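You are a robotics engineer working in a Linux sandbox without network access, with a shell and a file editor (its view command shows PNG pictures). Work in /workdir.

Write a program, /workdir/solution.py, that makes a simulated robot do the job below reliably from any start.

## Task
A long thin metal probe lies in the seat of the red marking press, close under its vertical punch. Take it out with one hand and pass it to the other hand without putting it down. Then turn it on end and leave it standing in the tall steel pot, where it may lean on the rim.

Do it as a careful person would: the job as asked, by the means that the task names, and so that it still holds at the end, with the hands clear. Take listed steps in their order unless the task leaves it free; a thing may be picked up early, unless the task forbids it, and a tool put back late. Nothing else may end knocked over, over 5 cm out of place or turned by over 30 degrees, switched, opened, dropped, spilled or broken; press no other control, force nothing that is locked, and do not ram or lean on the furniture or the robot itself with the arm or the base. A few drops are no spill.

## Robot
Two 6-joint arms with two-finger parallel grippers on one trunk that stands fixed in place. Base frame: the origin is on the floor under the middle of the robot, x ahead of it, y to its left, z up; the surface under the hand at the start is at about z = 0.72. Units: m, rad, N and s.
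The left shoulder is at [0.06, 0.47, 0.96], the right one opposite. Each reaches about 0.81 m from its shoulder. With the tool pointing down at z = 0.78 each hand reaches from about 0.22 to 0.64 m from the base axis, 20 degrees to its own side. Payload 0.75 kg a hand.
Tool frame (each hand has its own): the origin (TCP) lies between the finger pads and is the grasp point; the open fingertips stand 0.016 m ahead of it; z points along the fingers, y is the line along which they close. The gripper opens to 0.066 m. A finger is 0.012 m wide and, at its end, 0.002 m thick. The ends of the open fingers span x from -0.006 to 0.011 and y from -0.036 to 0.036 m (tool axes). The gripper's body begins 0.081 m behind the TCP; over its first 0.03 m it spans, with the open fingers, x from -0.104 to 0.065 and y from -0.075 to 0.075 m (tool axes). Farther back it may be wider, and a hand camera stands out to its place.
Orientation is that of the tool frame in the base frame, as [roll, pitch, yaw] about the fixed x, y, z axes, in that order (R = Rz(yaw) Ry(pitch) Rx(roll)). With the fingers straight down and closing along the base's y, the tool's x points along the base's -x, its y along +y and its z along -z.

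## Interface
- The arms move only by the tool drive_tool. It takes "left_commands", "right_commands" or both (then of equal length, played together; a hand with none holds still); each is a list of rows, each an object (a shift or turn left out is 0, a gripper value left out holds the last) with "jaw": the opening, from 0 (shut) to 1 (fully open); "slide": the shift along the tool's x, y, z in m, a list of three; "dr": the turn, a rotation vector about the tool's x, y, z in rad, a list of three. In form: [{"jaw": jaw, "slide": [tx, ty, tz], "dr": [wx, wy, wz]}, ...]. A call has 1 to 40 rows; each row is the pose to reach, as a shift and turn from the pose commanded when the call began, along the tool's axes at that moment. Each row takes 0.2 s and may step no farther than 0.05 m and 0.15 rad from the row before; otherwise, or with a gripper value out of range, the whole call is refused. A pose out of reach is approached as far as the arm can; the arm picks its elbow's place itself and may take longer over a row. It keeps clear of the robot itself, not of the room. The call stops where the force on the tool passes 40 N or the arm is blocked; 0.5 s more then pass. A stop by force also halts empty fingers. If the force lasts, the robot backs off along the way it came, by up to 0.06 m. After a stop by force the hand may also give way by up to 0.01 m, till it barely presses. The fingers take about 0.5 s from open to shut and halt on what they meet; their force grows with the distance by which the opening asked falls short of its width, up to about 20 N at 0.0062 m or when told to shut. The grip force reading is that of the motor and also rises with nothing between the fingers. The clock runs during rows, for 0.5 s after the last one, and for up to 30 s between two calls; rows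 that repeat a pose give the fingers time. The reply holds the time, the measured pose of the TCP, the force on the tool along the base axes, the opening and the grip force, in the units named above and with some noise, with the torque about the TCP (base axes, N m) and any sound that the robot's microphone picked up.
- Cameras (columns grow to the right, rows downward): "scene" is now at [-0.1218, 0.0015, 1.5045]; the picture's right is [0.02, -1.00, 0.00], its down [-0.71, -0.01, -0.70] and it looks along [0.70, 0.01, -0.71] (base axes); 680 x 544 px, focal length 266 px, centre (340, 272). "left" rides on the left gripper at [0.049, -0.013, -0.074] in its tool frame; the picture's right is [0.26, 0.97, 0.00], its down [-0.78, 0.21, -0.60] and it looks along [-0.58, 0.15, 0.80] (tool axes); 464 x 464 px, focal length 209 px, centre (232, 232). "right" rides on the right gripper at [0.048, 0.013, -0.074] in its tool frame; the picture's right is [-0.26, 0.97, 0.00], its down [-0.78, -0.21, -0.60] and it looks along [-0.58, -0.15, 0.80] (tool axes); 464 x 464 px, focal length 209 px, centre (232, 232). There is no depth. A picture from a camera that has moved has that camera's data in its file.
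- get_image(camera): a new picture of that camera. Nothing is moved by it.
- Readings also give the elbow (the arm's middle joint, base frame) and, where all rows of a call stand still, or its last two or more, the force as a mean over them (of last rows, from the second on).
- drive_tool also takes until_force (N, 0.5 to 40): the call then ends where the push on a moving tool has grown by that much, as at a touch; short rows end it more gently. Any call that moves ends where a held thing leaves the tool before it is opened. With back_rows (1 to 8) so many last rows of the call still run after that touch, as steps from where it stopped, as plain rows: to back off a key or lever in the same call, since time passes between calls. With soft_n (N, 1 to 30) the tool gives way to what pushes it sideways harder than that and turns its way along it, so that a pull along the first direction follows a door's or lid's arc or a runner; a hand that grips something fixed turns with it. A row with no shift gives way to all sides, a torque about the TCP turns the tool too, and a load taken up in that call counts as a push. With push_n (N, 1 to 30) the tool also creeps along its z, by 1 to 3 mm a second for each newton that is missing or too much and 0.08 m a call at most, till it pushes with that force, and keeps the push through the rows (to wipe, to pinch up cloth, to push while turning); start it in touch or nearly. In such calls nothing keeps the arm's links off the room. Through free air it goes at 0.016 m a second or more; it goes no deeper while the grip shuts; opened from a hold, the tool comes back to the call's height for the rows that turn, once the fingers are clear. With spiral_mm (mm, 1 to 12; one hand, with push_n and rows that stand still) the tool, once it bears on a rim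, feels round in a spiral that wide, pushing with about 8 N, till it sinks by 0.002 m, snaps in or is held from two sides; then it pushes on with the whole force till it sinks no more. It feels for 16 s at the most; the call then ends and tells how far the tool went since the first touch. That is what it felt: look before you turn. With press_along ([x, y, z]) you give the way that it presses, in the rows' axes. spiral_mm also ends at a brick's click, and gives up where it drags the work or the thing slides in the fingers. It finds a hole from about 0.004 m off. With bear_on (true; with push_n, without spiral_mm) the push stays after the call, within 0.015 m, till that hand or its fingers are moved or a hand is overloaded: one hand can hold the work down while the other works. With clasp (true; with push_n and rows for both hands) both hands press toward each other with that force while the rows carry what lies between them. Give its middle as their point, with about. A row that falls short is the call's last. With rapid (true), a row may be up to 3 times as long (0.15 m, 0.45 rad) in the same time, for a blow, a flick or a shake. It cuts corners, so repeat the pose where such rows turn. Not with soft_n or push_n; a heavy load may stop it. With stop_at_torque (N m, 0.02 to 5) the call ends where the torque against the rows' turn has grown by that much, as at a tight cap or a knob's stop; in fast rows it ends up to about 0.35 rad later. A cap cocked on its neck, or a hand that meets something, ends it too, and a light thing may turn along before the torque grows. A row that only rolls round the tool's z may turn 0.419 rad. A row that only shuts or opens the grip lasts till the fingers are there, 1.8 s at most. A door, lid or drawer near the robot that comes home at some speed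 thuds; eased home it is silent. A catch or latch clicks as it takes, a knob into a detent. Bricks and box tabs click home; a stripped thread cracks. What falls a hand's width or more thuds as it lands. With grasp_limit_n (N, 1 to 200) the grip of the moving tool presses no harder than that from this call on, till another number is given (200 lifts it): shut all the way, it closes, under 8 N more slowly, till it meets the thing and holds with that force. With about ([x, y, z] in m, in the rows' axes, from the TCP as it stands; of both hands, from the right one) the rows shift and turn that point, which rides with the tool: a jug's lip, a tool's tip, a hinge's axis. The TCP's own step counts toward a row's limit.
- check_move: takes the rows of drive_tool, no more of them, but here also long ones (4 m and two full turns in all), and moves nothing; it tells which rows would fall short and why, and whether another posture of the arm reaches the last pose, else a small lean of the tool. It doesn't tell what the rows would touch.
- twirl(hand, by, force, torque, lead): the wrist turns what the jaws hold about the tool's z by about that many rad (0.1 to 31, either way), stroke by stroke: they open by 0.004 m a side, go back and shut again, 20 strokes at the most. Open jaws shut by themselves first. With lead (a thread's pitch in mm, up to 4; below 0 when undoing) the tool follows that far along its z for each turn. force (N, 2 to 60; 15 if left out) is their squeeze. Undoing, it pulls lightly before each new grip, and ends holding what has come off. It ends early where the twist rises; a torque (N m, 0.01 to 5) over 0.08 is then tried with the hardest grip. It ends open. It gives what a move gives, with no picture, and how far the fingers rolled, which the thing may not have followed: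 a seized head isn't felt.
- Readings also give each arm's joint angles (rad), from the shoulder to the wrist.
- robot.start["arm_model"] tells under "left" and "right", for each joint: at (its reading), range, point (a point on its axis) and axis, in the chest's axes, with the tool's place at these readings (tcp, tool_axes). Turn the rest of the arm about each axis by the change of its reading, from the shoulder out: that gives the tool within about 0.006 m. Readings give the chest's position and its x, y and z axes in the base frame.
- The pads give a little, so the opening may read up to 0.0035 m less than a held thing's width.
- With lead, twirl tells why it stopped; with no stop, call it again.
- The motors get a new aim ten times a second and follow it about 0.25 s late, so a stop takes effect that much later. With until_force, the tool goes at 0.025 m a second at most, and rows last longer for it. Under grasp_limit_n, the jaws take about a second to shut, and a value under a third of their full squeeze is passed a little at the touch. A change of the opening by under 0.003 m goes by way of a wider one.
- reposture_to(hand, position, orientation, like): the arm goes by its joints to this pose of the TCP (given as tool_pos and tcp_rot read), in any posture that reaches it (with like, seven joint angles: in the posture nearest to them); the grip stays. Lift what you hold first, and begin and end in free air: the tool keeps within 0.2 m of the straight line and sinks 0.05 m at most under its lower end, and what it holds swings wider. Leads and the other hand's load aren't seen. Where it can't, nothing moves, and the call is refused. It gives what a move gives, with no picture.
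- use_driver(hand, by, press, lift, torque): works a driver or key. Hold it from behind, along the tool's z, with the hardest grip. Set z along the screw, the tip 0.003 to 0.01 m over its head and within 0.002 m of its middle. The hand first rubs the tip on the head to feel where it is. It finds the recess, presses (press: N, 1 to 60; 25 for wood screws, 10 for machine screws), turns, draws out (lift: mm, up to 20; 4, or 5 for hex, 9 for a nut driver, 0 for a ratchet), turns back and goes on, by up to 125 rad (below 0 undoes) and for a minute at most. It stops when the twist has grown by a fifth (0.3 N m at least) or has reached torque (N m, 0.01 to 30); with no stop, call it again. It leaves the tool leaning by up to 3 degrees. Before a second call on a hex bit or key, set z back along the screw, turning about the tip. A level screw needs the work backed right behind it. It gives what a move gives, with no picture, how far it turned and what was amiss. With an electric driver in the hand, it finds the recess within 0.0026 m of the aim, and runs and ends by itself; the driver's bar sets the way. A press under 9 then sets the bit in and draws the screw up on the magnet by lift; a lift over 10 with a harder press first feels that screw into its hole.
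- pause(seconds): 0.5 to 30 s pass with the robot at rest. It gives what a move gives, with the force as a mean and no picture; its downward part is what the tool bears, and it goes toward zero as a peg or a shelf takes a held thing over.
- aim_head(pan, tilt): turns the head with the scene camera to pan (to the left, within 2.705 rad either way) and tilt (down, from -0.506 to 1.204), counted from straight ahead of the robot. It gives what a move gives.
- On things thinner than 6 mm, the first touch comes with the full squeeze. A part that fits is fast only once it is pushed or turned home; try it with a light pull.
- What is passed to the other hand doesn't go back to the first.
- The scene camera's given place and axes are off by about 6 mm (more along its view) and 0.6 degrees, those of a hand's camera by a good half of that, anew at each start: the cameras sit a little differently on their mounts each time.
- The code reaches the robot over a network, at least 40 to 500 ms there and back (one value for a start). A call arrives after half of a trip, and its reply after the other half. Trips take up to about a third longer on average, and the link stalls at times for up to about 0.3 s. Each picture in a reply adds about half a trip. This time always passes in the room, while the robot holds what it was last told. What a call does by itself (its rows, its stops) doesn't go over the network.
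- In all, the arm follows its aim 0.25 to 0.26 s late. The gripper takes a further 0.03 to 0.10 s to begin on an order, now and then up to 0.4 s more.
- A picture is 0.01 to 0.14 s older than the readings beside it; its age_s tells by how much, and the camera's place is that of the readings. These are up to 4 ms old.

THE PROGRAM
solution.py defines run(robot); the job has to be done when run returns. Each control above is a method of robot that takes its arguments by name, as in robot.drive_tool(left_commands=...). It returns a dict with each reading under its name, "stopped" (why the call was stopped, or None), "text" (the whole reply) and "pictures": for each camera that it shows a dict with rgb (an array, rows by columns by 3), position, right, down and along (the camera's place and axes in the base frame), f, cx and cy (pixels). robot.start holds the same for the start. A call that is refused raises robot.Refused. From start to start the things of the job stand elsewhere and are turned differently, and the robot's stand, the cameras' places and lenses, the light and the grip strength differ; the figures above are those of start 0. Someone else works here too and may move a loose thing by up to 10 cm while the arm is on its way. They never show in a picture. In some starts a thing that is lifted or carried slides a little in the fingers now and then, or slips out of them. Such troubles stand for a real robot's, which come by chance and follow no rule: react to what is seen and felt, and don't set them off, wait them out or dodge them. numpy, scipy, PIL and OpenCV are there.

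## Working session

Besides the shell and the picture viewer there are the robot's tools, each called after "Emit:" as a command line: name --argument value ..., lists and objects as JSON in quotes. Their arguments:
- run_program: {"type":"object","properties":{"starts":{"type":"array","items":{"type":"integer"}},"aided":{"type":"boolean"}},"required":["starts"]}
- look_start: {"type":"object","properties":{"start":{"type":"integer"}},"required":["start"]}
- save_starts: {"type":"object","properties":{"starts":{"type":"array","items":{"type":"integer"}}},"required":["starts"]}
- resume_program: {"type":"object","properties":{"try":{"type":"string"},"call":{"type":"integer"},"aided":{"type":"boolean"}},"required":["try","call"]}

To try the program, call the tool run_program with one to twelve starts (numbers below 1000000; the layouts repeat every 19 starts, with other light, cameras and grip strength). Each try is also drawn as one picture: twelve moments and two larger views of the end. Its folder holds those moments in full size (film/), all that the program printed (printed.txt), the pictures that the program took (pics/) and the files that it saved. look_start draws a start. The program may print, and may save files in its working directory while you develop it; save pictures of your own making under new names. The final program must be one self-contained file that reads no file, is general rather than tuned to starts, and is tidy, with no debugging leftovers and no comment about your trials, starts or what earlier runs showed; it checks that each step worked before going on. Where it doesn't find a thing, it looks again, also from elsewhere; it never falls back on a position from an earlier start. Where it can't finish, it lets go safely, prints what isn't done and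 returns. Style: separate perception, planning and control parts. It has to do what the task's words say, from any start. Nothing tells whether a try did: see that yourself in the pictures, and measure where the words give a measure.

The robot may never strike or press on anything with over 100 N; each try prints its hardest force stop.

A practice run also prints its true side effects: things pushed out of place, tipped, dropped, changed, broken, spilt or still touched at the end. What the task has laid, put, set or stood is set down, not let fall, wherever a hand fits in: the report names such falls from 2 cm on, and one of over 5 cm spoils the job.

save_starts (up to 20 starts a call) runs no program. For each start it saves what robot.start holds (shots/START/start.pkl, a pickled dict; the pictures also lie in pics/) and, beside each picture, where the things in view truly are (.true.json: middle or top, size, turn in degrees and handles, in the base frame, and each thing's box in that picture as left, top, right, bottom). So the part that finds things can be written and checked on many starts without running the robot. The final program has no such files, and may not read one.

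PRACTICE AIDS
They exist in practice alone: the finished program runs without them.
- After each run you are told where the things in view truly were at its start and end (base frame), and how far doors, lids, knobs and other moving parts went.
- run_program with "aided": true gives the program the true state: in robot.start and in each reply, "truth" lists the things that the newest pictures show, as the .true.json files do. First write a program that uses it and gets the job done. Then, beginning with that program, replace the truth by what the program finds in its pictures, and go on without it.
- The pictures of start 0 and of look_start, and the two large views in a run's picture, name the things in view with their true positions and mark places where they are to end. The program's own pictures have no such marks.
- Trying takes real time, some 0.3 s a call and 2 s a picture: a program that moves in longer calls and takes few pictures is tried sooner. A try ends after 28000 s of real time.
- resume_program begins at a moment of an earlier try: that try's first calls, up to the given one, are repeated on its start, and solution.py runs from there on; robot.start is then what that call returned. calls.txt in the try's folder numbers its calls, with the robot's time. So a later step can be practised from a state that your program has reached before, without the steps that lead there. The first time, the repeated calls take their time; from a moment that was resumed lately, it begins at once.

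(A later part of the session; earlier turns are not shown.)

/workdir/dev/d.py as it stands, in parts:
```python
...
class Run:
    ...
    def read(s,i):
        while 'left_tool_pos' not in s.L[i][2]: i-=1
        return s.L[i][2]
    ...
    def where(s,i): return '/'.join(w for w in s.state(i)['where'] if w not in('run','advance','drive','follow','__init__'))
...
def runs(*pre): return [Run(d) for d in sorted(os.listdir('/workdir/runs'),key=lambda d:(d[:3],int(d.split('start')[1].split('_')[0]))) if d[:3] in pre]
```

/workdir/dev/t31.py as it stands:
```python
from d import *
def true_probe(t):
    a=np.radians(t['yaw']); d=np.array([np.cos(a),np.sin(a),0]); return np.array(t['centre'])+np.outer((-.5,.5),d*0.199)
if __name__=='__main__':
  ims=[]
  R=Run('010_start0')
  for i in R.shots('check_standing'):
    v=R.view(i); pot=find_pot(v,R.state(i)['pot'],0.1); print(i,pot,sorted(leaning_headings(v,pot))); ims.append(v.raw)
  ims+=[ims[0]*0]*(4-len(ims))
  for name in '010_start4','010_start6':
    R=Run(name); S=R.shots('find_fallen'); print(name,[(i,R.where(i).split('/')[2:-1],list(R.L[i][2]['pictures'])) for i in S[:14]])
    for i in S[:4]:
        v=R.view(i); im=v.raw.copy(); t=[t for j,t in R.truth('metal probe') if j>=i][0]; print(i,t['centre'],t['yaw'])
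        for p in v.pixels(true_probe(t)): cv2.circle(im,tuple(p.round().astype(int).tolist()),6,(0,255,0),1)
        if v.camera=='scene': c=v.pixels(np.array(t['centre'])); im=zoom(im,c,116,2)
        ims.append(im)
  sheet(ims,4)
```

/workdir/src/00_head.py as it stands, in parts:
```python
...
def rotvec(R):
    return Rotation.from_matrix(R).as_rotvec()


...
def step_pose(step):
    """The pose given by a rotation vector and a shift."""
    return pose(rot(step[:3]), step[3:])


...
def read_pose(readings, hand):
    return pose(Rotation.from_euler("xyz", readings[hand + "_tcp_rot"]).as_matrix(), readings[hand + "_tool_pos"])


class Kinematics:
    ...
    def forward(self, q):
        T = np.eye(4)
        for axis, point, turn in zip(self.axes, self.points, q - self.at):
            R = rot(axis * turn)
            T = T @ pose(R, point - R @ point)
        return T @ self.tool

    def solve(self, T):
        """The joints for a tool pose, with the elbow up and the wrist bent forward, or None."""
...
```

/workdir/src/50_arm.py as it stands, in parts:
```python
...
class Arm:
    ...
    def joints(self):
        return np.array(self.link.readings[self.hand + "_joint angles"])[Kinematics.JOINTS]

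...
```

```bash
cd /workdir/dev && cat > t45.py <<'EOF'
from t31 import *
def jac(K,q):
    T=K.forward(q); J=[]
    for k in range(6):
        d=np.zeros(6); d[k]=1e-5; B=K.forward(q+d); J.append(np.r_[B[:3,3]-T[:3,3],rotvec(B[:3,:3]@T[:3,:3].T)]/1e-5)
    return np.array(J).T
if __name__=='__main__':
  for R in runs(*sys.argv[1:]):
    out=[]
    for h in 'left','right':
        tau=np.array([jac(R.K[h],R.joints(i,h)).T@np.r_[r[h+'_force'],r[h+'_moment']] for i,(nm,kw,r) in enumerate(R.L) if h+'_commands' in kw and 'swing' in R.where(i)])
        out.append(str(np.percentile(np.abs(tau),75,axis=0).round(2)))
    # predicted peak along the commanded rows
    peaks=[]
    for h in 'left','right':
        tau=np.array([jac(R.K[h],R.joints(i,h)).T@np.r_[r[h+'_force'],r[h+'_moment']] for i,(nm,kw,r) in enumerate(R.L) if h+'_commands' in kw and 'swing' in R.where(i)])
        fr=np.percentile(np.abs(tau),75,axis=0)
        for i,(nm,kw,r) in enumerate(R.L):
            if h+'_commands' in kw and 'slide' in kw[h+'_commands'][0] and i<110:
                A=read_pose(R.read(i-1),h); Q=[R.K[h].solve(A)]+[R.K[h].solve(A@step_pose(np.r_[x.get('dr',(0,0,0)),x['slide']])) for x in kw[h+'_commands']]
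                if any(q is None for q in Q): continue
                f=[np.linalg.norm(np.linalg.solve(jac(R.K[h],b).T,fr*np.sign((b-a).round(3)))[:3]) for a,b in zip(Q,Q[1:])]
                peaks.append((round(max(f)),i,h[0],R.where(i).split('/')[0],bool(r['stopped'])))
    print(R.name.ljust(12),*out,*sorted(peaks,reverse=True)[:3])
EOF
python t45.py 009 013 014
```

```text
009_start12  [1.26 2.21 4.57 0.79 2.95 0.08] [0.56 1.75 3.96 0.41 2.12 0.08] (58, 1, 'l', 'survey', False) (56, 9, 'l', 'survey', False) (49, 22, 'r', 'take_out', False)
009_start13  [1.71 1.67 3.99 0.67 3.27 0.07] [2.4  1.47 5.46 0.78 3.51 0.08] (59, 46, 'r', 'take_out', False) (58, 30, 'r', 'take_out', False) (54, 52, 'r', 'take_out', False)
009_start20  [1.33 1.59 4.78 0.79 3.11 0.07] [1.3  0.9  4.93 0.68 3.35 0.04] (53, 9, 'l', 'survey', False) (49, 59, 'l', 'check_standing', False) (48, 31, 'r', 'take_out', False)
009_start21  [2.26 1.98 4.32 0.82 3.57 0.08] [1.08 1.57 5.69 0.6  3.63 0.04] (62, 31, 'r', 'take_out', False) (59, 32, 'r', 'take_out', False) (55, 28, 'r', 'take_out', False)
009_start22  [2.99 2.31 3.69 0.7  2.96 0.06] [1.25 2.09 4.59 0.39 2.99 0.08] (112, 16, 'r', 'survey', False) (94, 18, 'r', 'survey', False) (77, 70, 'l', 'check_standing', False)
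009_start23  [1.06 2.   4.41 0.72 3.08 0.07] [1.01 1.38 4.21 0.55 2.77 0.06] (83, 22, 'r', 'take_out', False) (72, 1, 'l', 'survey', False) (61, 27, 'r', 'take_out', False)
009_start24  [1.25 1.99 4.96 0.78 3.19 0.06] [1.7  0.85 3.88 0.58 3.55 0.07] (90, 23, 'r', 'take_out', False) (56, 10, 'l', 'survey', False) (53, 1, 'l', 'survey', False)
009_start25  [2.   0.96 4.46 0.47 3.59 0.08] [0.86 2.65 4.81 0.34 3.06 0.06] (114, 16, 'r', 'survey', False) (93, 18, 'r', 'survey', False) (85, 58, 'l', 'check_standing', False)
009_start26  [1.69 2.06 3.84 0.6  2.85 0.07] [2.25 1.91 5.13 0.33 3.88 0.06] (124, 22, 'r', 'take_out', False) (88, 23, 'r', 'take_out', False) (56, 25, 'r', 'take_out', False)
009_start27  [1.61 1.87 3.9  0.62 2.93 0.09] [2.03 0.96 5.02 0.54 3.28 0.11] (49, 9, 'l', 'survey', False) (45, 32, 'r', 'take_out', False) (42, 34, 'r', 'hand_over', False)
013_start1   [1.76 1.93 4.83 0.89 2.54 0.04] [2.03 2.47 5.1  0.56 3.79 0.06] (135, 23, 'r', 'take_out', False) (88, 24, 'r', 'take_out', False) (71, 30, 'r', 'take_out', False)
013_start3   [1.   1.31 4.5  0.53 3.53 0.09] [0.76 1.84 4.9  0.16 3.18 0.06] (109, 16, 'r', 'survey', False) (91, 18, 'r', 'survey', False) (67, 15, 'r', 'survey', False)
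013_start6   [1.39 1.26 4.93 0.54 3.53 0.08] [0.82 2.01 4.86 0.25 3.03 0.06] (189, 16, 'r', 'survey', False) (132, 18, 'r', 'survey', False) (94, 68, 'l', 'check_standing', False)
013_start8   [1.63 1.27 4.18 0.56 3.03 0.07] [2.24 0.66 4.45 0.69 2.92 0.07] (50, 9, 'l', 'survey', False) (41, 31, 'r', 'take_out', False) (40, 11, 'l', 'survey', False)
013_start13  [1.82 1.79 4.24 0.68 2.99 0.08] [1.89 1.49 5.64 0.83 3.54 0.11] (56, 31, 'r', 'take_out', False) (55, 32, 'r', 'take_out', False) (53, 9, 'l', 'survey', False)
013_start16  [1.75 2.03 4.7  0.9  3.37 0.07] [0.68 2.08 4.68 0.57 2.99 0.08] (55, 22, 'r', 'take_out', False) (55, 9, 'l', 'survey', False) (52, 32, 'r', 'take_out', False)
014_start28  [1.04 2.46 4.7  0.81 3.23 0.07] [1.66 0.92 4.64 0.74 3.12 0.09] (56, 9, 'l', 'survey', False) (51, 31, 'r', 'take_out', False) (50, 1, 'l', 'survey', False)
014_start29  [1.98 2.05 5.21 0.74 3.86 0.05] [0.85 0.98 4.93 0.5  3.21 0.05] (162, 92, 'l', 'step_back', True) (118, 90, 'l', 'pick_up', False) (70, 94, 'l', 'check_standing', False)
014_start30  [1.35 2.09 3.85 0.68 2.67 0.08] [1.72 0.85 4.56 0.64 3.06 0.08] (66, 1, 'l', 'survey', False) (46, 9, 'l', 'survey', False) (44, 32, 'r', 'take_out', False)
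014_start31  [1.21 2.39 4.44 0.84 2.98 0.08] [0.54 1.67 4.17 0.48 2.27 0.06] (68, 1, 'l', 'survey', False) (55, 9, 'l', 'survey', False) (54, 22, 'r', 'take_out', False)
014_start32  [1.72 1.65 4.12 0.76 3.14 0.08] [2.25 1.55 5.85 0.48 3.57 0.11] (63, 31, 'r', 'take_out', False) (59, 32, 'r', 'take_out', False) (52, 9, 'l', 'survey', False)
014_start33  [1.48 2.76 4.73 0.96 3.   0.08] [2.11 1.5  5.76 0.83 3.69 0.1 ] (60, 9, 'l', 'survey', False) (57, 31, 'r', 'take_out', False) (55, 32, 'r', 'take_out', False)
014_start34  [1.15 1.92 4.09 0.53 3.06 0.05] [1.25 1.34 4.74 0.51 3.23 0.06] (61, 24, 'r', 'take_out', False) (55, 10, 'l', 'survey', False) (49, 35, 'r', 'take_out', False)
014_start35  [1.47 2.28 4.64 0.84 3.14 0.05] [1.11 1.22 4.1  0.5  2.74 0.06] (55, 9, 'l', 'survey', False) (53, 1, 'l', 'survey', False) (45, 32, 'r', 'take_out', False)
014_start36  [1.45 2.38 4.8  0.88 3.18 0.07] [1.99 1.03 4.99 0.73 3.5  0.1 ] (59, 9, 'l', 'survey', False) (54, 1, 'l', 'survey', False) (48, 32, 'r', 'take_out', False)
014_start37  [0.68 2.04 3.89 0.58 2.53 0.06] [1.02 3.   5.16 0.77 3.16 0.06] (60, 23, 'r', 'take_out', False) (56, 31, 'r', 'take_out', False) (54, 35, 'r', 'take_out', False)
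```

```bash
cd /workdir && cat build.sh && wc -l src/*.py && cat src/60_job.py
```

```text
#!/bin/sh
cd /workdir && cat src/*.py "$@" > solution.py && python -c "import solution"
  142 src/00_head.py
  323 src/10_press.py
   66 src/20_pot.py
  163 src/30_probe.py
  226 src/40_plan.py
  151 src/50_arm.py
  344 src/60_job.py
 1415 total
class Job:
    """The steps of the job, each checked, and what to do when one of them goes wrong."""

    HEAD_AIMS = [(0.0, 0.85), (-0.35, 0.75), (0.35, 0.75)]
    ATTEMPTS = 8

    def __init__(self, robot):
        start, hands = robot.start, ("left", "right")
        self.link = Link(robot)
        self.kinematics = {hand: Kinematics(start, hand) for hand in hands}
        mounts = {hand: inverse(read_pose(start, hand)) @ View(hand, start["pictures"][hand]).pose for hand in hands}
        self.calibration = Calibration(self.kinematics, mounts)
        self.left, self.right = (Arm(self.link, hand, self.calibration) for hand in hands)
        self.bench = Bench(self.calibration)
        self.first_scene = View("scene", start["pictures"]["scene"])
        self.surveyed = self.taken = self.passed = self.stands = False

    def run(self):
        for _ in range(self.ATTEMPTS):
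            if attempt(self.advance):
                break
            for arm in self.left, self.right:
                attempt(self.step_back, arm)
        for arm in self.left, self.right:
            attempt(self.withdraw, arm)
        missing = [step for step, done in (("taking the probe out of the press", self.taken),
                                           ("passing it to the other hand", self.passed),
                                           ("standing it in the pot", self.stands)) if not done]
        print(f"Not done: {', '.join(missing)}." if missing else "Done: the probe stands in the pot.")

    def advance(self):
        """Carry on with the job from wherever it has got to."""
        if not self.surveyed:
            self.survey()
        if not self.passed:
            if self.right.hold is None and not self.take_out():
                self.pick_up(self.right)
            self.hand_over()
        if self.left.hold is None:
            if self.check_standing():
                return
            self.pick_up(self.left)
        self.put_in_pot()
        if not self.check_standing():
            raise Setback("the probe is not seen standing in the pot")

    # ---- Moving and looking

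    def travel(self, arm, T):
        arm.reach(T)
        arm.swing(*plan_route(arm.kinematics, arm.pose, T, arm.hold, self.bench))

    def rest(self, arm):
        if arm.hold is None and np.abs(arm.true_joints - arm.reach(rest_pose(arm.kinematics))).max() > 0.1:
            self.travel(arm, rest_pose(arm.kinematics))

    def scene(self):
        return self.calibration.placed(View("scene", self.link.picture("scene")))

    def scenes(self):
        """Pictures of the head's camera, turned another way for each."""
        for pan, tilt in self.HEAD_AIMS:
            self.link.call("aim_head", pan=pan, tilt=tilt)
            yield self.scene()

    def looks_at(self, arm, target, distance, swerves, tilts):
        """Pictures of a hand that points at the target from several sides."""
        for swerve in swerves:
            T = pointing_pose(arm.kinematics, target, distance, swerve, tilts, self.bench)
            if T is not None:
                self.travel(arm, T)
                yield arm.look()

    def sight_press(self, view):
        fit = fit_press(self.calibration.placed(view), self.bench.press)
        if fit is not None:
            self.calibration.add(view, *fit)
            self.calibration.placed(view)
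        return fit is not None

    def sight_pot(self, view):
        """Tell whether the picture shows the pot. The head's coarser sight counts only for large moves."""
        known = self.bench.pot
        pot = find_pot(view, np.array([0.55, 0.0]), 0.6) if known is None else find_pot(view, known, 0.14)
        if pot is not None and (known is None or view.camera == "left" or np.linalg.norm(pot - known) > 0.02):
            self.bench.pot = pot
        return pot is not None

    # ---- Finding the press and the pot

    def survey(self):
        """Find both, and learn from the pictures of the press where the hands truly are."""
        for arm in self.left, self.right:
            arm.swing(rest_pose(arm.kinematics, arm.joints[0]), rest_pose(arm.kinematics))
        for view in self.scenes():
            press = search_press(view)
            if press is not None:
                self.calibration.set_press(press)
                if self.sight_press(view):
                    break
        else:
            raise Setback("the press is not found")
        if not (self.sight_pot(view) or any(map(self.sight_pot, self.scenes()))):
            raise Setback("the pot is not found")
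        self.calibrate(self.left)
        self.rest(self.left)
        self.calibrate(self.right)
        self.surveyed = True

    def calibrate(self, arm):
        sighted = False
        for T in press_viewpoints(arm.hand, arm.kinematics, self.calibration.mount(arm.hand), self.bench.press):
            self.travel(arm, T)
            sighted |= self.sight_press(arm.look())
        if arm is self.right and not sighted:
            raise Setback("the right hand does not see the press")

    # ---- Taking the probe out

    def take_out(self):
        """Take the probe from the seat by its right end; False if it does not lie there."""
        def probe(end=-PROBE_LENGTH / 2):
            return apply(self.bench.press, [(0, end, 0), (0, end + PROBE_LENGTH, 0)])

        arm = self.right
        grasp = plan_take_out(arm.kinematics, probe())
        self.travel(arm, backed(pinch_pose(probe(), *grasp), 0.10, 0.08))
        self.sight_press(arm.look())
        for back, rise in (0.08, 0.02), (0.05, 0.04):
            arm.glide(backed(pinch_pose(probe(), *grasp), back, rise))
            view = arm.look()
            self.sight_press(view)
            end = find_seated_probe(view, self.bench.press)
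            if end is not None:
                break
        else:
            arm.glide(backed(arm.pose, 0.05, 0.08))
            return False
        T = pinch_pose(probe(min(end, -0.095)), *grasp)
        arm.open(0.022)
        arm.glide(backed(T, 0.03))
        arm.settle(backed(T, 0.03), tolerance=0.004)
        arm.glide(T, step=0.008)
        if arm.settle(T, tolerance=0.0025) @ T[:3, 2] < -0.0015:      # held up by the press
            arm.glide(backed(arm.pose, 0.004))
        arm.shut_on(probe(end))
        lifted, (back, left) = shifted(T, UP * 0.017), self.bench.press[:3, :2].T
        arm.glide(lifted, step=0.006)
        arm.settle(lifted, arm.hold.mean(0), 0.005)
        arm.glide(shifted(lifted, -0.05 * back - 0.015 * left), step=0.01)
        self.taken = True
        arm.glide(shifted(lifted, -0.14 * back - 0.015 * left + 0.14 * UP), step=0.025)
        return True

    # ---- Passing it on

    def hand_over(self):
        def held():
            return apply(right.pose, right.hold)[::-1]

        left, right = self.left, self.right
        roll = self.offer()
        left.glide(*(pinch_pose(held(), overlap, HANDOVER_SLANT, roll) for overlap in (-0.02, HANDOVER_OVERLAP)))
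        left.settle(pinch_pose(held(), HANDOVER_OVERLAP, HANDOVER_SLANT, roll))
        left.shut_on(held())
        right.open()
        self.passed = True
        right.glide(backed(right.pose, 0.07, 0.01))
        self.rest(right)
        self.check_hold(left.look())

    def offer(self):
        """Hold the probe out and measure it with the left camera; tells the left hand's roll."""
        left, right = self.left, self.right
        for rolls in (0.5, -0.3), (0.7, -0.1), (0.2, -0.6), (0.5, -0.3):
            self.travel(right, plan_offer(self.kinematics, right.hold, self.bench))
            views = []
            for roll in rolls:
                self.travel(left, pinch_pose(apply(right.pose, right.hold)[::-1], -0.05, HANDOVER_SLANT, roll))
                views.append(left.look())
            expected = apply(right.pose, right.hold)
            probe = find_held_probe(views, expected)
            if probe is not None:
                right.hold = apply(inverse(right.pose), probe)
                if np.linalg.norm(probe[1] - expected[1]) < 0.03:
                    return rolls[-1]
            left.glide(backed(left.pose, 0.04))
        raise Setback("the left hand does not see the probe")

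    def check_hold(self, view):
        """Follow the probe if it has turned in the left hand's fingers."""
        arm = self.left
        probe = find_own_probe(view, apply(arm.pose, arm.hold), apply(arm.pose, pinch_point(arm.hold)))
        if probe is not None:
            arm.hold = apply(inverse(arm.pose), probe)

    # ---- Standing it in the pot

    def track_pot(self):
        """Look at the held probe and the pot, and tell how far the pot is from where it was."""
        arm, before = self.left, self.bench.pot
        start, view = arm.pose, arm.look()
        self.check_hold(view)
        if not (self.sight_pot(view) or self.sight_pot(self.scene())):
            for shift in (0, 0.12, 0.05), (-0.1, 0, 0.05), (0, -0.12, 0.05), (0.1, 0, 0.05):
                if arm.kinematics.ease([shifted(start, shift)]) > 0:
                    self.travel(arm, shifted(start, shift))
                    if self.sight_pot(arm.look()) or any(map(self.sight_pot, self.scenes())):
                        break
            else:
                raise Setback("the pot is not found")
            self.travel(arm, start)
        return np.linalg.norm(self.bench.pot - before)

    def put_in_pot(self):
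        arm, bench = self.left, self.bench
        plan = self.bring_over_pot()
        aimed_at = bench.pot
        arm.glide(*plan.descent[:2], step=0.01)
        if not self.sight_pot(arm.look()):
            self.sight_pot(self.scene())
        if np.linalg.norm(bench.pot - aimed_at) > 0.015:
            raise Setback("the pot has moved")
        bench.pot_in_use = True
        arm.glide(plan.descent[2], step=0.01)
        arm.glide(plan.standing, step=0.005)
        arm.open()
        arm.glide(backed(arm.pose, 0.04), plan.away)

    def bring_over_pot(self):
        """Turn the probe on end with its foot over the pot's mouth; tells the plan that follows."""
        arm, bench, plan = self.left, self.bench, None
        bench.pot_in_use = False
        for _ in range(6):
            if plan is None:
                plan = plan_insertion(arm.kinematics, arm.hold, bench.pot)
                self.travel(arm, plan.arrival)
            arm.glide(plan.beside)
            if self.track_pot() > 0.03:
                arm.glide(plan.arrival)
                plan = None
                continue
            plan = plan.renewed(arm.hold, bench.pot)
            arm.glide(plan.above)
            arm.settle(plan.above, arm.hold[1], 0.004)
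            self.track_pot()
            plan = plan.renewed(arm.hold, bench.pot)
            if np.linalg.norm(apply(arm.pose, arm.hold[1]) - apply(plan.above, arm.hold[1])) < 0.012:
                return plan
        raise Setback("the probe cannot be brought over the pot")

    def check_standing(self):
        """Whether two pictures from different sides agree that the probe leans out of the pot."""
        bench, seen_once, seen_twice, seen_clear = self.bench, set(), set(), set()
        bench.pot_in_use = True
        self.rest(self.right)
        for view in self.looks_at(self.left, bench.pot + UP * 0.02, 0.21, (-0.9, 0, 0.9, 0.45, -0.45), (0.8, 0.6, 0.4)):
            if self.sight_pot(view):
                seen, clear = leaning_headings(view, bench.pot)
                seen_twice |= seen_once & seen
                seen_once |= seen
                seen_clear |= clear
            self.stands = bool(seen_twice & seen_clear)
            if self.stands:
                break
        return self.stands

    # ---- When the probe has fallen

    def pick_up(self, arm):
        """Find the probe on the bench and take it by one end with the fingertips."""
        probe = self.find_fallen(arm)
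        self.bench.pot_in_use = False
        plan = plan_pick_up(arm.kinematics, probe, self.bench)
        if plan is None:
            raise Setback(f"the {arm.hand} hand cannot get at the probe")
        probe, T = plan
        self.travel(arm, backed(T, 0.03, 0.17))
        arm.open(0.032)
        arm.glide(shifted(T, UP * 0.06), shifted(T, UP * 0.012))
        arm.settle(shifted(T, UP * 0.012), FINGERTIP, 0.003)
        arm.bear_down()
        arm.shut_on(probe + UP * (arm.pose[2, 3] - T[2, 3] + 0.0015))
        self.taken = True
        arm.glide(shifted(arm.pose, UP * 0.04), backed(T, 0.0, 0.19), step=0.012)

    def find_fallen(self, arm):
        """Search the bench from the head, then from the hand, and measure what is found from close by."""
        def overviews():
            yield self.scene()
            for side in 0.0, -0.2, 0.2:
                yield from self.looks_at(arm, spot + (-0.1, side, 0), 0.3, [0.0], (0.1, 0.4, 0.7))

        self.rest(self.left)
        self.rest(self.right)
        spot = self.bench.press[:3, 3] if self.link.last_held is None else self.link.last_held
        spot = np.r_[spot[:2], BENCH_Z]
        for overview in overviews():
            for guess in search_lying_probe(overview, self.calibration.placed(self.first_scene), spot, 0.45):
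                for view in self.looks_at(arm, guess.mean(0), 0.24, (0.0, -0.9, 0.9), (0.2, 0.45, 0.7)):
                    probe = find_lying_probe(view, guess)
                    if probe is not None:
                        return probe
        raise Setback("the probe is not found")

    # ---- Backing off

    def step_back(self, arm):
        """Draw a hand back from whatever it is at."""
        if arm.hold is not None and self.taken:
            rise = TRAVEL_Z - apply(arm.pose, arm.hold)[:, 2].min()
            if rise > 0:
                arm.glide(shifted(arm.pose, UP * rise))
            return
        if arm.opening < 0.02:
            arm.open(0.022)
        if arm.pose[2, 3] < 1.0:
            arm.glide(backed(arm.pose, 0.07, 0.03))
        arm.open()

    def withdraw(self, arm):
        """Lay down what the hand still holds, and take it clear of the bench."""
        if arm.hold is not None:
            T = plan_lay_down(arm.kinematics, arm.hold, self.bench)
            self.travel(arm, shifted(T, UP * 0.15))
            arm.glide(T)
            arm.open()
            arm.glide(backed(T, 0.03, 0.15))
        if self.bench.pot is not None:
            self.rest(arm)


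def attempt(step, *arguments):
    """Run a step and tell whether it went through."""
    try:
        step(*arguments)
    except Setback as setback:
        print(f"Setback: {setback}.")
        return False
    return True


def run(robot):
    Job(robot).run()
```

```bash
cd /workdir && cat src/40_plan.py src/50_arm.py
```

```text
# ======================================================================================
# Planning
# ======================================================================================

PINCH = np.array([0.002, 0.0, 0.005])       # where the probe is to cross the pads
FINGERTIP = np.array([-0.001, 0.0, 0.0155])
HANDOVER_SLANT, HANDOVER_OVERLAP, HANDOVER_Z = 0.3, 0.035, 0.97
TRAVEL_Z = 0.885                            # above all loose things on the bench
CHEST = Block((-0.3, -0.6, 0.0), (0.14, 0.6, 0.94))
HAND_POINTS = np.array([(0, y, z) for y, z in ((0, 0.016), (-0.03, 0), (0.03, 0), (-0.05, -0.04), (0.05, -0.04))]
                       + [(0.075, 0, -0.06), (0, 0, -0.22)]
                       + list(itertools.product((-0.104, -0.05, 0, 0.065), (-0.06, 0, 0.06), (-0.081, -0.12))))


def backed(T, distance, rise=0.0):
    return shifted(T, UP * rise - T[:3, 2] * distance)


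def level(direction):
    return unit(direction * (1, 1, 0))


def rest_pose(kinematics, waist=None):
    """The hand drawn in, pointing down; at the arm's outer side, it leaves the bench in view."""
    if waist is None:
        waist = -0.35
    return kinematics.forward(np.array([waist, -0.35, 1.97, 0.0, 1.55, 0.0]))


class Bench:
    """The things on the bench that the hands must keep clear of."""

    def __init__(self, calibration):
        self.calibration, self.pot = calibration, None
        self.pot_in_use = False     # whether the probe may stick out of it

    @property
    def press(self):
        return self.calibration.press

    def free_spot(self, share):
        """A point of the free bench, this share of the way from the press's front to the pot."""
        front = apply(self.press, (-0.26, 0.04, 0))
        return np.r_[(front + share * (self.pot - front))[:2], BENCH_Z]

    def clearance(self, poses, hold=None):
        """The least distance of the hand, and of the probe if it holds it, from press, pot and chest."""
        shape = HAND_POINTS if hold is None else np.vstack([HAND_POINTS, np.linspace(*hold, 8)])
        points = np.vstack([apply(T, shape) for T in poses])
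        width, top = (0.075, 0.08) if self.pot_in_use else (0.033, 0.0)
        pot = Block((-width, -width, -POT_HEIGHT), (width, width, top))
        near_press = apply(inverse(self.press), points)
        return min([block.distance(near_press).min() for block in RED_BLOCKS + STEEL_BLOCKS + [LEVER]]
                   + [pot.distance(points - self.pot).min(), CHEST.distance(points).min()])


def plan_route(kinematics, start, goal, hold, bench):
    """Poses to swing through to the goal: straight if that is clear, else higher or drawn in."""
    shape = HAND_POINTS if hold is None else np.vstack([HAND_POINTS, hold])

    def lowest(poses):
        return min(apply(T, shape)[:, 2].min() for T in poses)

    def safety(route):
        if kinematics.ease(route[:-1] + [rest_pose(kinematics)]) < 0:
            return -1.0
        stops = [kinematics.solve(T) for T in [start] + route]
        poses = [kinematics.forward(q) for a, b in zip(stops, stops[1:]) for q in kinematics.path(a, b)]
        floor = min(TRAVEL_Z, lowest([start, goal]))
        return min(bench.clearance(poses, hold) - 0.025, lowest(poses) - floor + 0.005, 0)

    drawn_in = [rest_pose(kinematics, kinematics.solve(T)[0]) for T in (start, goal)]
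    routes = [[goal], [shifted(start, UP * 0.06), goal], [shifted(start, UP * 0.12), backed(goal, 0.04, 0.03), goal],
              [drawn_in[0], goal], drawn_in + [goal]]
    return routes[0] if safety(routes[0]) == 0 else max(routes, key=safety)


def looking_pose(mount, eye, target, roll):
    """The tool pose that puts its camera at the eye, with the target in the middle of the picture."""
    along = unit(target - eye)
    down = unit(UP - along * along[2])
    return pose(np.column_stack([np.cross(down, along), down, along]) @ rot(UP * roll), eye) @ inverse(mount)


def press_viewpoints(hand, kinematics, mount, press):
    """Poses that show the press with the wrist turned in different ways, and the fingers against the bench."""
    target = apply(press, (0.02, 0, 0.04))
    ahead = level(target - kinematics.shoulder)
    left = np.cross(UP, ahead)
    if hand == "right":
        front = apply(press, (-0.13, 0.08, -SEAT_HEIGHT))
        looks = [(front - 0.20 * ahead + 0.32 * UP, front, 0.0),
                 (target - 0.26 * ahead + 0.02 * left + 0.22 * UP, target, 0.4),
                 (target - 0.22 * ahead - 0.12 * left + 0.20 * UP, target, -0.7)]
    else:
        looks = [(kinematics.shoulder + far * ahead + side * left + 0.13 * UP, target, roll)
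                 for far, side, roll in ((0.46, -0.02, 0.6), (0.49, 0.0, -0.4), (0.51, 0.05, -1.4))]
    poses = [looking_pose(mount, *look) for look in looks]
    return [T for T in poses if kinematics.ease([T]) > 0.05]


def pointing_pose(kinematics, target, distance, swerve, tilts, bench):
    """A pose that points the fingers at the target from above, swerved to one side, or None."""
    out = rot(UP * swerve) @ level(target - kinematics.shoulder)
    for tilt in tilts:
        R = frame(np.sin(tilt) * out - np.cos(tilt) * UP, -level(target - kinematics.shoulder))
        T = backed(pose(R, target), distance)
        if kinematics.ease([T]) > 0.1 and bench.clearance([T]) > 0.025:
            return T
    return None


def pinch_pose(probe, overlap, slant, roll, pinch=PINCH):
    """The tool pose that takes the probe at the overlap from its first end.

    The probe leaves the fingers at the slant toward the camera's side; at roll 0 that is the top.
    """
    along = unit(probe[1] - probe[0])
    R = frame(along, UP) @ rot(UP * roll) @ rot((0, -slant, 0))
    return pose(R, probe[0] + overlap * along - R @ pinch)


def hold_of(T, probe):
    """The probe in the frame of a tool that shuts on it at this pose."""
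    return apply(inverse(T), probe) * (1, 0, 1)


def pinch_point(hold):
    along = unit(hold[1] - hold[0])
    return hold[0] + along * ((PINCH - hold[0]) @ along)


def placing_pose(hold, first_end, R):
    """The tool pose that puts the held probe's first end there and its length along R's z."""
    return pose(R, first_end) @ inverse(pose(frame(hold[1] - hold[0], np.cross((0, 1, 0), hold[1] - hold[0])), hold[0]))


def plan_take_out(kinematics, probe):
    """Overlap, slant and roll for the end of the probe that sticks out of the seat."""
    def score(grasp):
        T = pinch_pose(probe, *grasp)
        return min(0.15, kinematics.ease([T, backed(T, 0.1)])) + 0.05 * grasp[2] - 0.05 * abs(grasp[1] - 0.78)

    return max(itertools.product([0.016], np.radians(range(30, 60, 5)), -np.radians(range(0, 40, 5))), key=score)


def plan_pick_up(kinematics, probe, bench):
    """The lying probe with the end to take first, and the pose that takes it with the fingertips."""
    def score(option):
        _, T, slant = option
        ease = kinematics.ease([T, backed(T, 0.03, 0.17)])
        room = bench.clearance([T, shifted(T, UP * 0.08)])
        return min(ease, 0.4) + 20 * min(ease - 0.03, 0) + 40 * min(room - 0.015, 0) - 0.2 * slant

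    options = [(ends, pinch_pose(ends, overlap, slant, 0, FINGERTIP), slant) for ends in (probe, probe[::-1])
               for overlap in (0.04, 0.025, 0.055) for slant in np.radians([58, 68, 80, 95, 110, 125])]
    best = max(options, key=score)
    return best[:2] if score(best) > -0.6 else None


def plan_lay_down(kinematics, hold, bench):
    """The pose that rests the held probe's tip on the free bench, as flat as the hand allows."""
    def option(share, heading, pitch):
        along = rot(UP * heading) @ (np.cos(pitch), 0, -np.sin(pitch))
        tip = bench.free_spot(share) + level(along) * PROBE_LENGTH / 2 + UP * 0.005
        T = placing_pose(hold, tip - along * PROBE_LENGTH, frame(along, UP))
        room = min(bench.clearance([T], hold) - 0.02, apply(T, HAND_POINTS)[:, 2].min() - BENCH_Z - 0.01)
        return min(kinematics.ease([T, shifted(T, UP * 0.15)]), 0.15) + 20 * min(room, 0) - 0.2 * pitch, T

    options = itertools.product((0.2, 0.4), np.radians(range(0, 360, 30)), np.radians((5, 15, 25, 35)))
    return max((option(*choice) for choice in options), key=lambda scored: scored[0])[1]


def plan_offer(kinematics, hold, bench):
    """The right hand's pose for the handover, over the free bench between the press and the pot."""
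    def option(share, roll):
        middle = np.r_[bench.free_spot(share)[:2], HANDOVER_Z]
        probe = middle + np.outer((-0.5, 0.5), (0, PROBE_LENGTH, 0))
        T = placing_pose(hold, probe[0], frame((0, 1, 0), UP) @ rot(UP * roll))
        taking = [pinch_pose(probe[::-1], overlap, HANDOVER_SLANT, turn)
                  for overlap, turn in ((HANDOVER_OVERLAP, -0.3), (-0.05, -0.3), (-0.05, 0.5))]
        ease = min(kinematics["right"].ease([T, backed(T, 0.08)]), kinematics["left"].ease(taking))
        room = bench.clearance([T])
        return ease + min(np.linalg.norm((middle - bench.pot)[:2]), 0.22) + 10 * min(room - 0.03, 0), T

    options = itertools.product(np.linspace(0, 0.7, 8), np.radians([-15, 0, 15, 30, 50]))
    return max((option(*choice) for choice in options), key=lambda scored: scored[0])[1]


class Insertion:
    """The tool's poses that stand the held probe in the pot, its top leaning toward a heading.

    With sense 1 the camera's side of the hand faces that way too, with -1 it faces away.
    """

    def __init__(self, hold, pot, heading, sense):
        self.hold, self.heading, self.sense = hold, heading, sense
        out = rot(UP * heading)[:, 0]
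        steep, aside = np.radians(23), np.cross(UP, out)
        back = np.sin(steep) * out + np.cos(steep) * UP
        self.arrival = self.pose(pot + 0.09 * back + 0.05 * aside, steep)
        self.beside = self.pose(pot + 0.035 * back + 0.05 * aside, steep)
        self.above = self.pose(pot + 0.02 * UP, steep)
        self.descent = [self.pose(pot - depth * (UP + out * np.tan(lean) / 2), lean)
                        for depth, lean in ((0, steep), (0.04, np.radians(19)), (POT_DEPTH - 0.02, np.radians(16)))]
        self.standing = shifted(self.descent[-1], -UP * 0.02)
        self.away = backed(self.standing, 0.07, 0.04)

    def renewed(self, hold, pot):
        return Insertion(hold, pot, self.heading, self.sense)

    def pose(self, foot, lean):
        R = rot(UP * self.heading) @ rot((0, lean, 0)) @ frame(-UP, (self.sense, 0, 0))
        return placing_pose(self.hold, foot - R[:, 2] * PROBE_LENGTH, R)

    def score(self, kinematics):
        tilt = np.arccos(-self.standing[2, 2])
        ease = kinematics.ease([self.arrival, self.beside, self.above, self.standing, self.away])
        return min(ease, 0.7) + 5 * min(ease - 0.1, 0) - 0.6 * abs(tilt - 0.65)


def plan_insertion(kinematics, hold, pot):
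    options = [Insertion(hold, pot, heading, sense) for heading in np.radians(range(0, 360, 15)) for sense in (1, -1)]
    return max(options, key=lambda insertion: insertion.score(kinematics))


# ======================================================================================
# Control
# ======================================================================================

class Setback(Exception):
    """A step went wrong and may be tried again."""


class Link:
    """The robot, its latest readings, and the arms that go by them."""

    def __init__(self, robot):
        self.robot, self.readings, self.arms = robot, robot.start, []
        self.last_held = None   # where the probe's middle was when a hand last had it

    def call(self, control, **arguments):
        try:
            self.readings = getattr(self.robot, control)(**arguments)
        except self.robot.Refused as refusal:
            raise Setback(f"a move was refused: {refusal}")
        return self.readings

    def check_grips(self):
        for arm in self.arms:
            if arm.hold is not None:
                self.last_held = apply(arm.pose, arm.hold.mean(0))
                if not arm.feels_probe:
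                    arm.hold = None
                    raise Setback(f"the probe slipped out of the {arm.hand} hand")

    def picture(self, camera):
        return self.robot.get_image(camera=camera)["pictures"][camera]


class Arm:
    """Moves one hand to true poses, making up for the joints' zero errors, sag and friction."""

    FRICTION = np.array([0.002, 0.019, 0.007, 0.004, 0.004, 0.003])
    OPEN = 0.066

    def __init__(self, link, hand, calibration):
        self.link, self.hand, self.calibration = link, hand, calibration
        self.kinematics = calibration.kinematics[hand]
        self.hold = None    # the probe in the tool's frame
        self.forget_aim()
        link.arms.append(self)

    def forget_aim(self):
        self.aim, self.sense = read_pose(self.link.readings, self.hand), np.zeros(6)

    @property
    def joints(self):
        return np.array(self.link.readings[self.hand + "_joint angles"])[Kinematics.JOINTS]

    @property
    def true_joints(self):
        return self.joints + self.calibration.offsets(self.hand)

    @property
    def pose(self):
        return self.calibration.corrected(self.hand, self.joints, read_pose(self.link.readings, self.hand))

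    @property
    def opening(self):
        return self.link.readings[self.hand + "_grip_width"]

    @property
    def feels_probe(self):
        return 0.0008 < self.opening < 0.007

    def reach(self, T):
        q = self.kinematics.solve(T)
        if self.kinematics.margin(q) < -0.15:
            raise Setback(f"a pose is out of the {self.hand} arm's reach")
        return q

    def drive(self, rows, **options):
        """Play the rows, and check that they went through and that no hand has lost the probe."""
        last = step_pose(np.r_[rows[-1].get("dr", (0, 0, 0)), rows[-1].get("slide", (0, 0, 0))])
        reply = self.link.call("drive_tool", **{self.hand + "_commands": rows}, **options)
        self.aim = self.aim @ last
        lag = pose_step(inverse(self.aim) @ read_pose(reply, self.hand))
        short = "out of reach" in reply["text"] or np.linalg.norm(lag[:3]) > 0.2 or np.linalg.norm(lag[3:]) > 0.09
        if reply["stopped"] or short or "push_n" in options:
            self.forget_aim()
        self.link.check_grips()
        if reply["stopped"] or short:
            raise Setback(f"the {self.hand} arm was stopped: {reply['stopped'] or 'it fell short'}")

    def follow(self, path):
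        """Go through a list of true joint angles, each joint led by its friction."""
        before = self.true_joints
        lead = self.reach(self.aim) - before - self.FRICTION * self.sense
        aims = [self.aim]
        for q in path:
            moving = np.abs(q - before) > 0.002
            self.sense = np.where(moving, np.sign(q - before), self.sense)
            before = np.where(moving, q, before)
            aims += between(aims[-1], self.kinematics.forward(q + lead + self.FRICTION * self.sense), 0.045, 0.14)
        aims = aims[1:] + aims[-1:]
        for first in range(0, len(aims), 20):
            steps = [pose_step(inverse(self.aim) @ aim) for aim in aims[first:first + 20]]
            self.drive([{"dr": step[:3].tolist(), "slide": step[3:].tolist()} for step in steps])

    def swing(self, *poses):
        """Go through free air, straight by the joints."""
        path = [self.true_joints]
        for T in poses:
            path += self.kinematics.path(path[-1], self.reach(T))
        self.follow(path[1:])

    def glide(self, *poses, step=0.015):
        """Go in straight lines."""
        path = [self.pose]
        for T in poses:
            path += between(path[-1], T, step, 5 * step)
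        self.follow([self.reach(T) for T in path[1:]])

    def settle(self, T, point=PINCH, tolerance=0.002):
        """Correct the pose until a point of the tool is in place, and tell how far off it stays."""
        def error():
            return apply(self.pose, point) - apply(T, point)

        for _ in range(3):
            if np.linalg.norm(error()) > tolerance:
                self.follow([self.reach(T)])
        return error()

    def open(self, width=OPEN):
        self.hold = None
        self.drive([{"jaw": width / self.OPEN}] * 2)

    def shut_on(self, probe):
        hold = hold_of(self.pose, probe)
        self.drive([{"jaw": 0.0}] * 3)
        if not self.feels_probe:
            raise Setback(f"the {self.hand} hand missed the probe")
        self.hold = hold

    def bear_down(self):
        """Lower the hand until it bears lightly on what is under it."""
        self.drive([{"slide": [0, 0, 0]}] * 25, push_n=4, press_along=(-self.pose[2, :3]).tolist())

    def look(self):
        fingers_open = self.opening > self.OPEN - 0.001
        view = View(self.hand, self.link.picture(self.hand), self.joints, fingers_open)
        if fingers_open:
            self.calibration.fingertips[self.hand].update(view)
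        return self.calibration.placed(view)
```

```bash
cd /workdir && cat src/30_probe.py
```

```text
# ---- The probe. It is given by its two ends; when it is held, the one in the fingers comes first.

PROBE_LENGTH, PROBE_RADIUS = 0.199, 0.002


def thinness(shade, seen, cell):
    """Above 0 where something as thin as the probe stands out from both its sides along the rows."""
    width = 2 * round(PROBE_RADIUS / cell) - 1
    kernel = np.ones((1, 2 * width + 3), np.uint8)
    shade = cv2.blur(shade, (1, 3))
    ridges = cv2.morphologyEx(shade, cv2.MORPH_CLOSE, kernel) - cv2.morphologyEx(shade, cv2.MORPH_OPEN, kernel)
    ridges = cv2.blur(ridges, (width, 1))
    level = max(0.045, 3.5 * np.median(ridges[seen])) if seen.any() else 1
    return np.where(seen, (ridges - level) / (ridges + level), -0.05).astype(np.float32)


class Trace:
    """A thin rod followed through a picture, from a start point to its free end."""

    STEP, CELL = 0.002, 0.0005

    def __init__(self, view, start, end, beyond, offset, slope):
        """Try all lines that pass the start within the offset and head for the end within the slope."""
        self.eye, along = view.eye, unit(end - start)
        across = unit(np.cross(along, start - view.eye))
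        lengths = np.arange(0, np.linalg.norm(end - start) + beyond, self.STEP)
        half = int((offset + slope * lengths[-1] + 0.02) / self.CELL)
        sides = np.arange(-half, half + 1) * self.CELL
        shade, seen = shade_at(view, start + lengths[:, None, None] * along + sides[:, None] * across)
        score, line, last = self.best_line(thinness(shade, seen, self.CELL), offset, slope)
        line = line + self.centring(shade, line[:last + 1])
        points = start + lengths[:, None] * along + ((line - half) * self.CELL)[:, None] * across
        facing = abs(unit(points[last] - view.eye) @ along)
        overhang = self.STEP + PROBE_RADIUS * facing / np.sqrt(1.05 - facing ** 2)
        self.ends = np.array([points[0], points[last] - overhang * unit(points[-1] - points[0])])
        self.length, self.clarity = lengths[last] - overhang, score / (last + 1)
        self.end_seen = last + 5 <= len(points) and bool(shade_at(view, points[last:last + 5])[1].all())

    def best_line(self, evidence, offset, slope):
        """The line that gathers most evidence: that sum, its column in each row, and its last row."""
        rows = np.arange(len(evidence), dtype=np.float32)[:, None]
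        columns = evidence.shape[1] // 2 + np.arange(-int(offset / self.CELL), int(offset / self.CELL) + 1)
        drift = slope * len(rows) * self.STEP / self.CELL
        best = (-np.inf,)
        for shift in np.linspace(-drift, drift, 2 * int(drift / 1.5) + 3):
            places = (columns + rows * shift / len(rows)).astype(np.float32)
            sums = np.cumsum(cv2.remap(evidence, places, rows + 0 * places, cv2.INTER_LINEAR), axis=0)
            last, column = np.unravel_index(sums.argmax(), sums.shape)
            if sums[last, column] > best[0]:
                best = sums[last, column], places[:, column], last
        return best

    def centring(self, shade, line):
        """The shift in columns that puts the line midway between the rod's two edges."""
        shifts, radius = np.arange(-3, 3.1, 0.5), PROBE_RADIUS / self.CELL
        edges = np.sqrt(np.abs(np.gradient(shade, axis=1)))
        left, right = (sample(edges, np.stack(np.broadcast_arrays(
            line[:, None] + shifts + side, np.arange(len(line))[:, None]), -1)).mean(0) for side in (-radius, radius))
        return shifts[np.argmax(left * right)]

    def is_clear(self, least_length):
        return self.clarity > 0.3 and self.length > least_length and self.end_seen

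    def planes(self):
        """Normals of the plane of sight that holds the rod, and of the one across it at its end."""
        rays = self.ends - self.eye
        flat = unit(np.cross(*rays))
        return flat, unit(np.cross(flat, rays[1]))


def triangulate(traces, expected):
    """The probe that agrees with the traces toward its second end, or None if they disagree."""
    rows, goals = [], []
    for trace in traces:
        flat, cross = trace.planes()
        for share, normal in (0.3, flat), (1.0, flat), (1.0, cross):
            rows.append(np.r_[(1 - share) * normal, share * normal])
            goals.append(normal @ trace.eye)
    trust = 0.04
    ends = np.linalg.lstsq(np.vstack([rows, trust * np.eye(6)]), np.r_[goals, trust * expected.ravel()], rcond=None)[0]
    if np.abs(np.array(rows) @ ends - goals).max() > 0.003:
        return None
    return np.array([ends[3:] + PROBE_LENGTH * unit(ends[:3] - ends[3:]), ends[3:]])


def find_seated_probe(view, press):
    """Where along the seat the probe's right end lies, or None."""
    start, end = apply(press, [(0, -0.052, 0), (0, -PROBE_LENGTH / 2, 0)])
    trace = Trace(view, start, end, beyond=0.06, offset=0.005, slope=0.08)
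    return -0.052 - trace.length if trace.is_clear(0.028) else None


def find_held_probe(views, expected):
    """The probe that one hand holds out, from two pictures of the other hand, or None."""
    start = expected[0] + 0.25 * (expected[1] - expected[0])
    traces = [Trace(view, start, expected[1], beyond=0.07, offset=0.025, slope=0.4) for view in views]
    return triangulate(traces, expected) if all(trace.is_clear(0.08) for trace in traces) else None


def find_own_probe(view, expected, pinch):
    """The probe as it has turned about the pinch of the hand that looks, or None."""
    trace = Trace(view, pinch + 0.025 * unit(expected[1] - pinch), expected[1], beyond=0.12, offset=0.005, slope=0.06)
    ray, arm = unit(trace.ends[1] - view.eye), pinch - view.eye
    room = np.sum((expected[1] - pinch) ** 2) - arm @ arm + (ray @ arm) ** 2
    if not trace.is_clear(0.05) or room < 0:
        return None
    tip = view.eye + ray * (ray @ arm + np.sqrt(room))
    return np.array([tip + PROBE_LENGTH * unit(pinch - tip), tip])


def leaning_headings(view, pot):
    """The headings toward which something like the probe is seen to lean out of the pot.

    The pot's shiny rim looks much like the probe, so the second set leaves the mouth out of account.
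    """
    def headings(view):
        return {index for index, spoke in enumerate(spokes) if leans(view, spoke * (MOUTH_RADIUS - PROBE_RADIUS))}

    def leans(view, out):
        along = unit(1.9 * out + UP * POT_DEPTH)
        trace = Trace(view, pot + out + 0.015 * along, pot + out + 0.075 * along, beyond=0, offset=0.002, slope=0.07)
        return trace.clarity * np.clip(trace.length / 0.05, 0, 1) > 0.42

    spokes, masked = level_spokes(45), copy.copy(view)
    masked.hidden = view.hidden | grown(filled(view.grey.shape, [view.pixels(pot + spokes * (MOUTH_RADIUS + 0.004))]), 2)
    return headings(view), headings(masked)


def search_lying_probe(view, earlier, around, reach):
    """Thin straight things of the probe's length that have come to lie on the bench since the earlier picture."""
    step, found = 0.002, []
    square = level_grid(np.zeros(3), reach + PROBE_LENGTH / 2, step)
    rows, distance = int(PROBE_LENGTH / step), np.linalg.norm(square, axis=-1)
    for angle in np.radians(np.arange(0, 180, 1.5)):
        R = rot(UP * angle)
        grid = np.r_[around[:2], BENCH_Z + PROBE_RADIUS] + square @ R.T
        evidence, old = (thinness(*shade_at(picture, grid), step) for picture in (view, earlier))
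        body, stub = cv2.blur(evidence, (1, rows)), cv2.blur(evidence, (3, 15))
        beside = np.max([np.roll(body, side * gap, 1) for side in (-1, 1) for gap in range(5, 12, 2)], axis=0)
        beyond = (np.roll(stub, rows // 2 + 12, 0) + np.roll(stub, -rows // 2 - 12, 0)) / 2
        old = cv2.dilate(cv2.blur(old, (1, rows)), np.ones((1, 5), np.uint8))
        score = np.where(distance < reach, body - np.max([beside, beyond, old], axis=0) - 0.3 * distance, 0)
        peak = np.unravel_index(score.argmax(), score.shape)
        found.append((score[peak], grid[peak] + np.outer((-0.5, 0.5), R[:, 1] * PROBE_LENGTH)))
    probes = []
    for score, probe in sorted(found, key=lambda item: -item[0]):
        if score > 0.4 and all(np.linalg.norm(probe.mean(0) - other.mean(0)) > 0.1 for other in probes):
            probes.append(probe)
    return probes[:3]


def find_lying_probe(view, expected):
    """The probe on the bench, from a close picture, or None unless its ends are seen the right way apart."""
    traces = [Trace(view, 0.75 * first + 0.25 * last, last, beyond=0.06, offset=0.025, slope=0.15)
              for first, last in (expected[::-1], expected)]
    if not all(trace.is_clear(0.1) for trace in traces):
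        return None
    ends = view.at_height(view.pixels([trace.ends[1] for trace in traces]), BENCH_Z + PROBE_RADIUS)
    if abs(np.linalg.norm(ends[1] - ends[0]) - PROBE_LENGTH) > 0.02:
        return None
    return ends.mean(0) + np.outer((-0.5, 0.5), unit(ends[1] - ends[0]) * PROBE_LENGTH)
```

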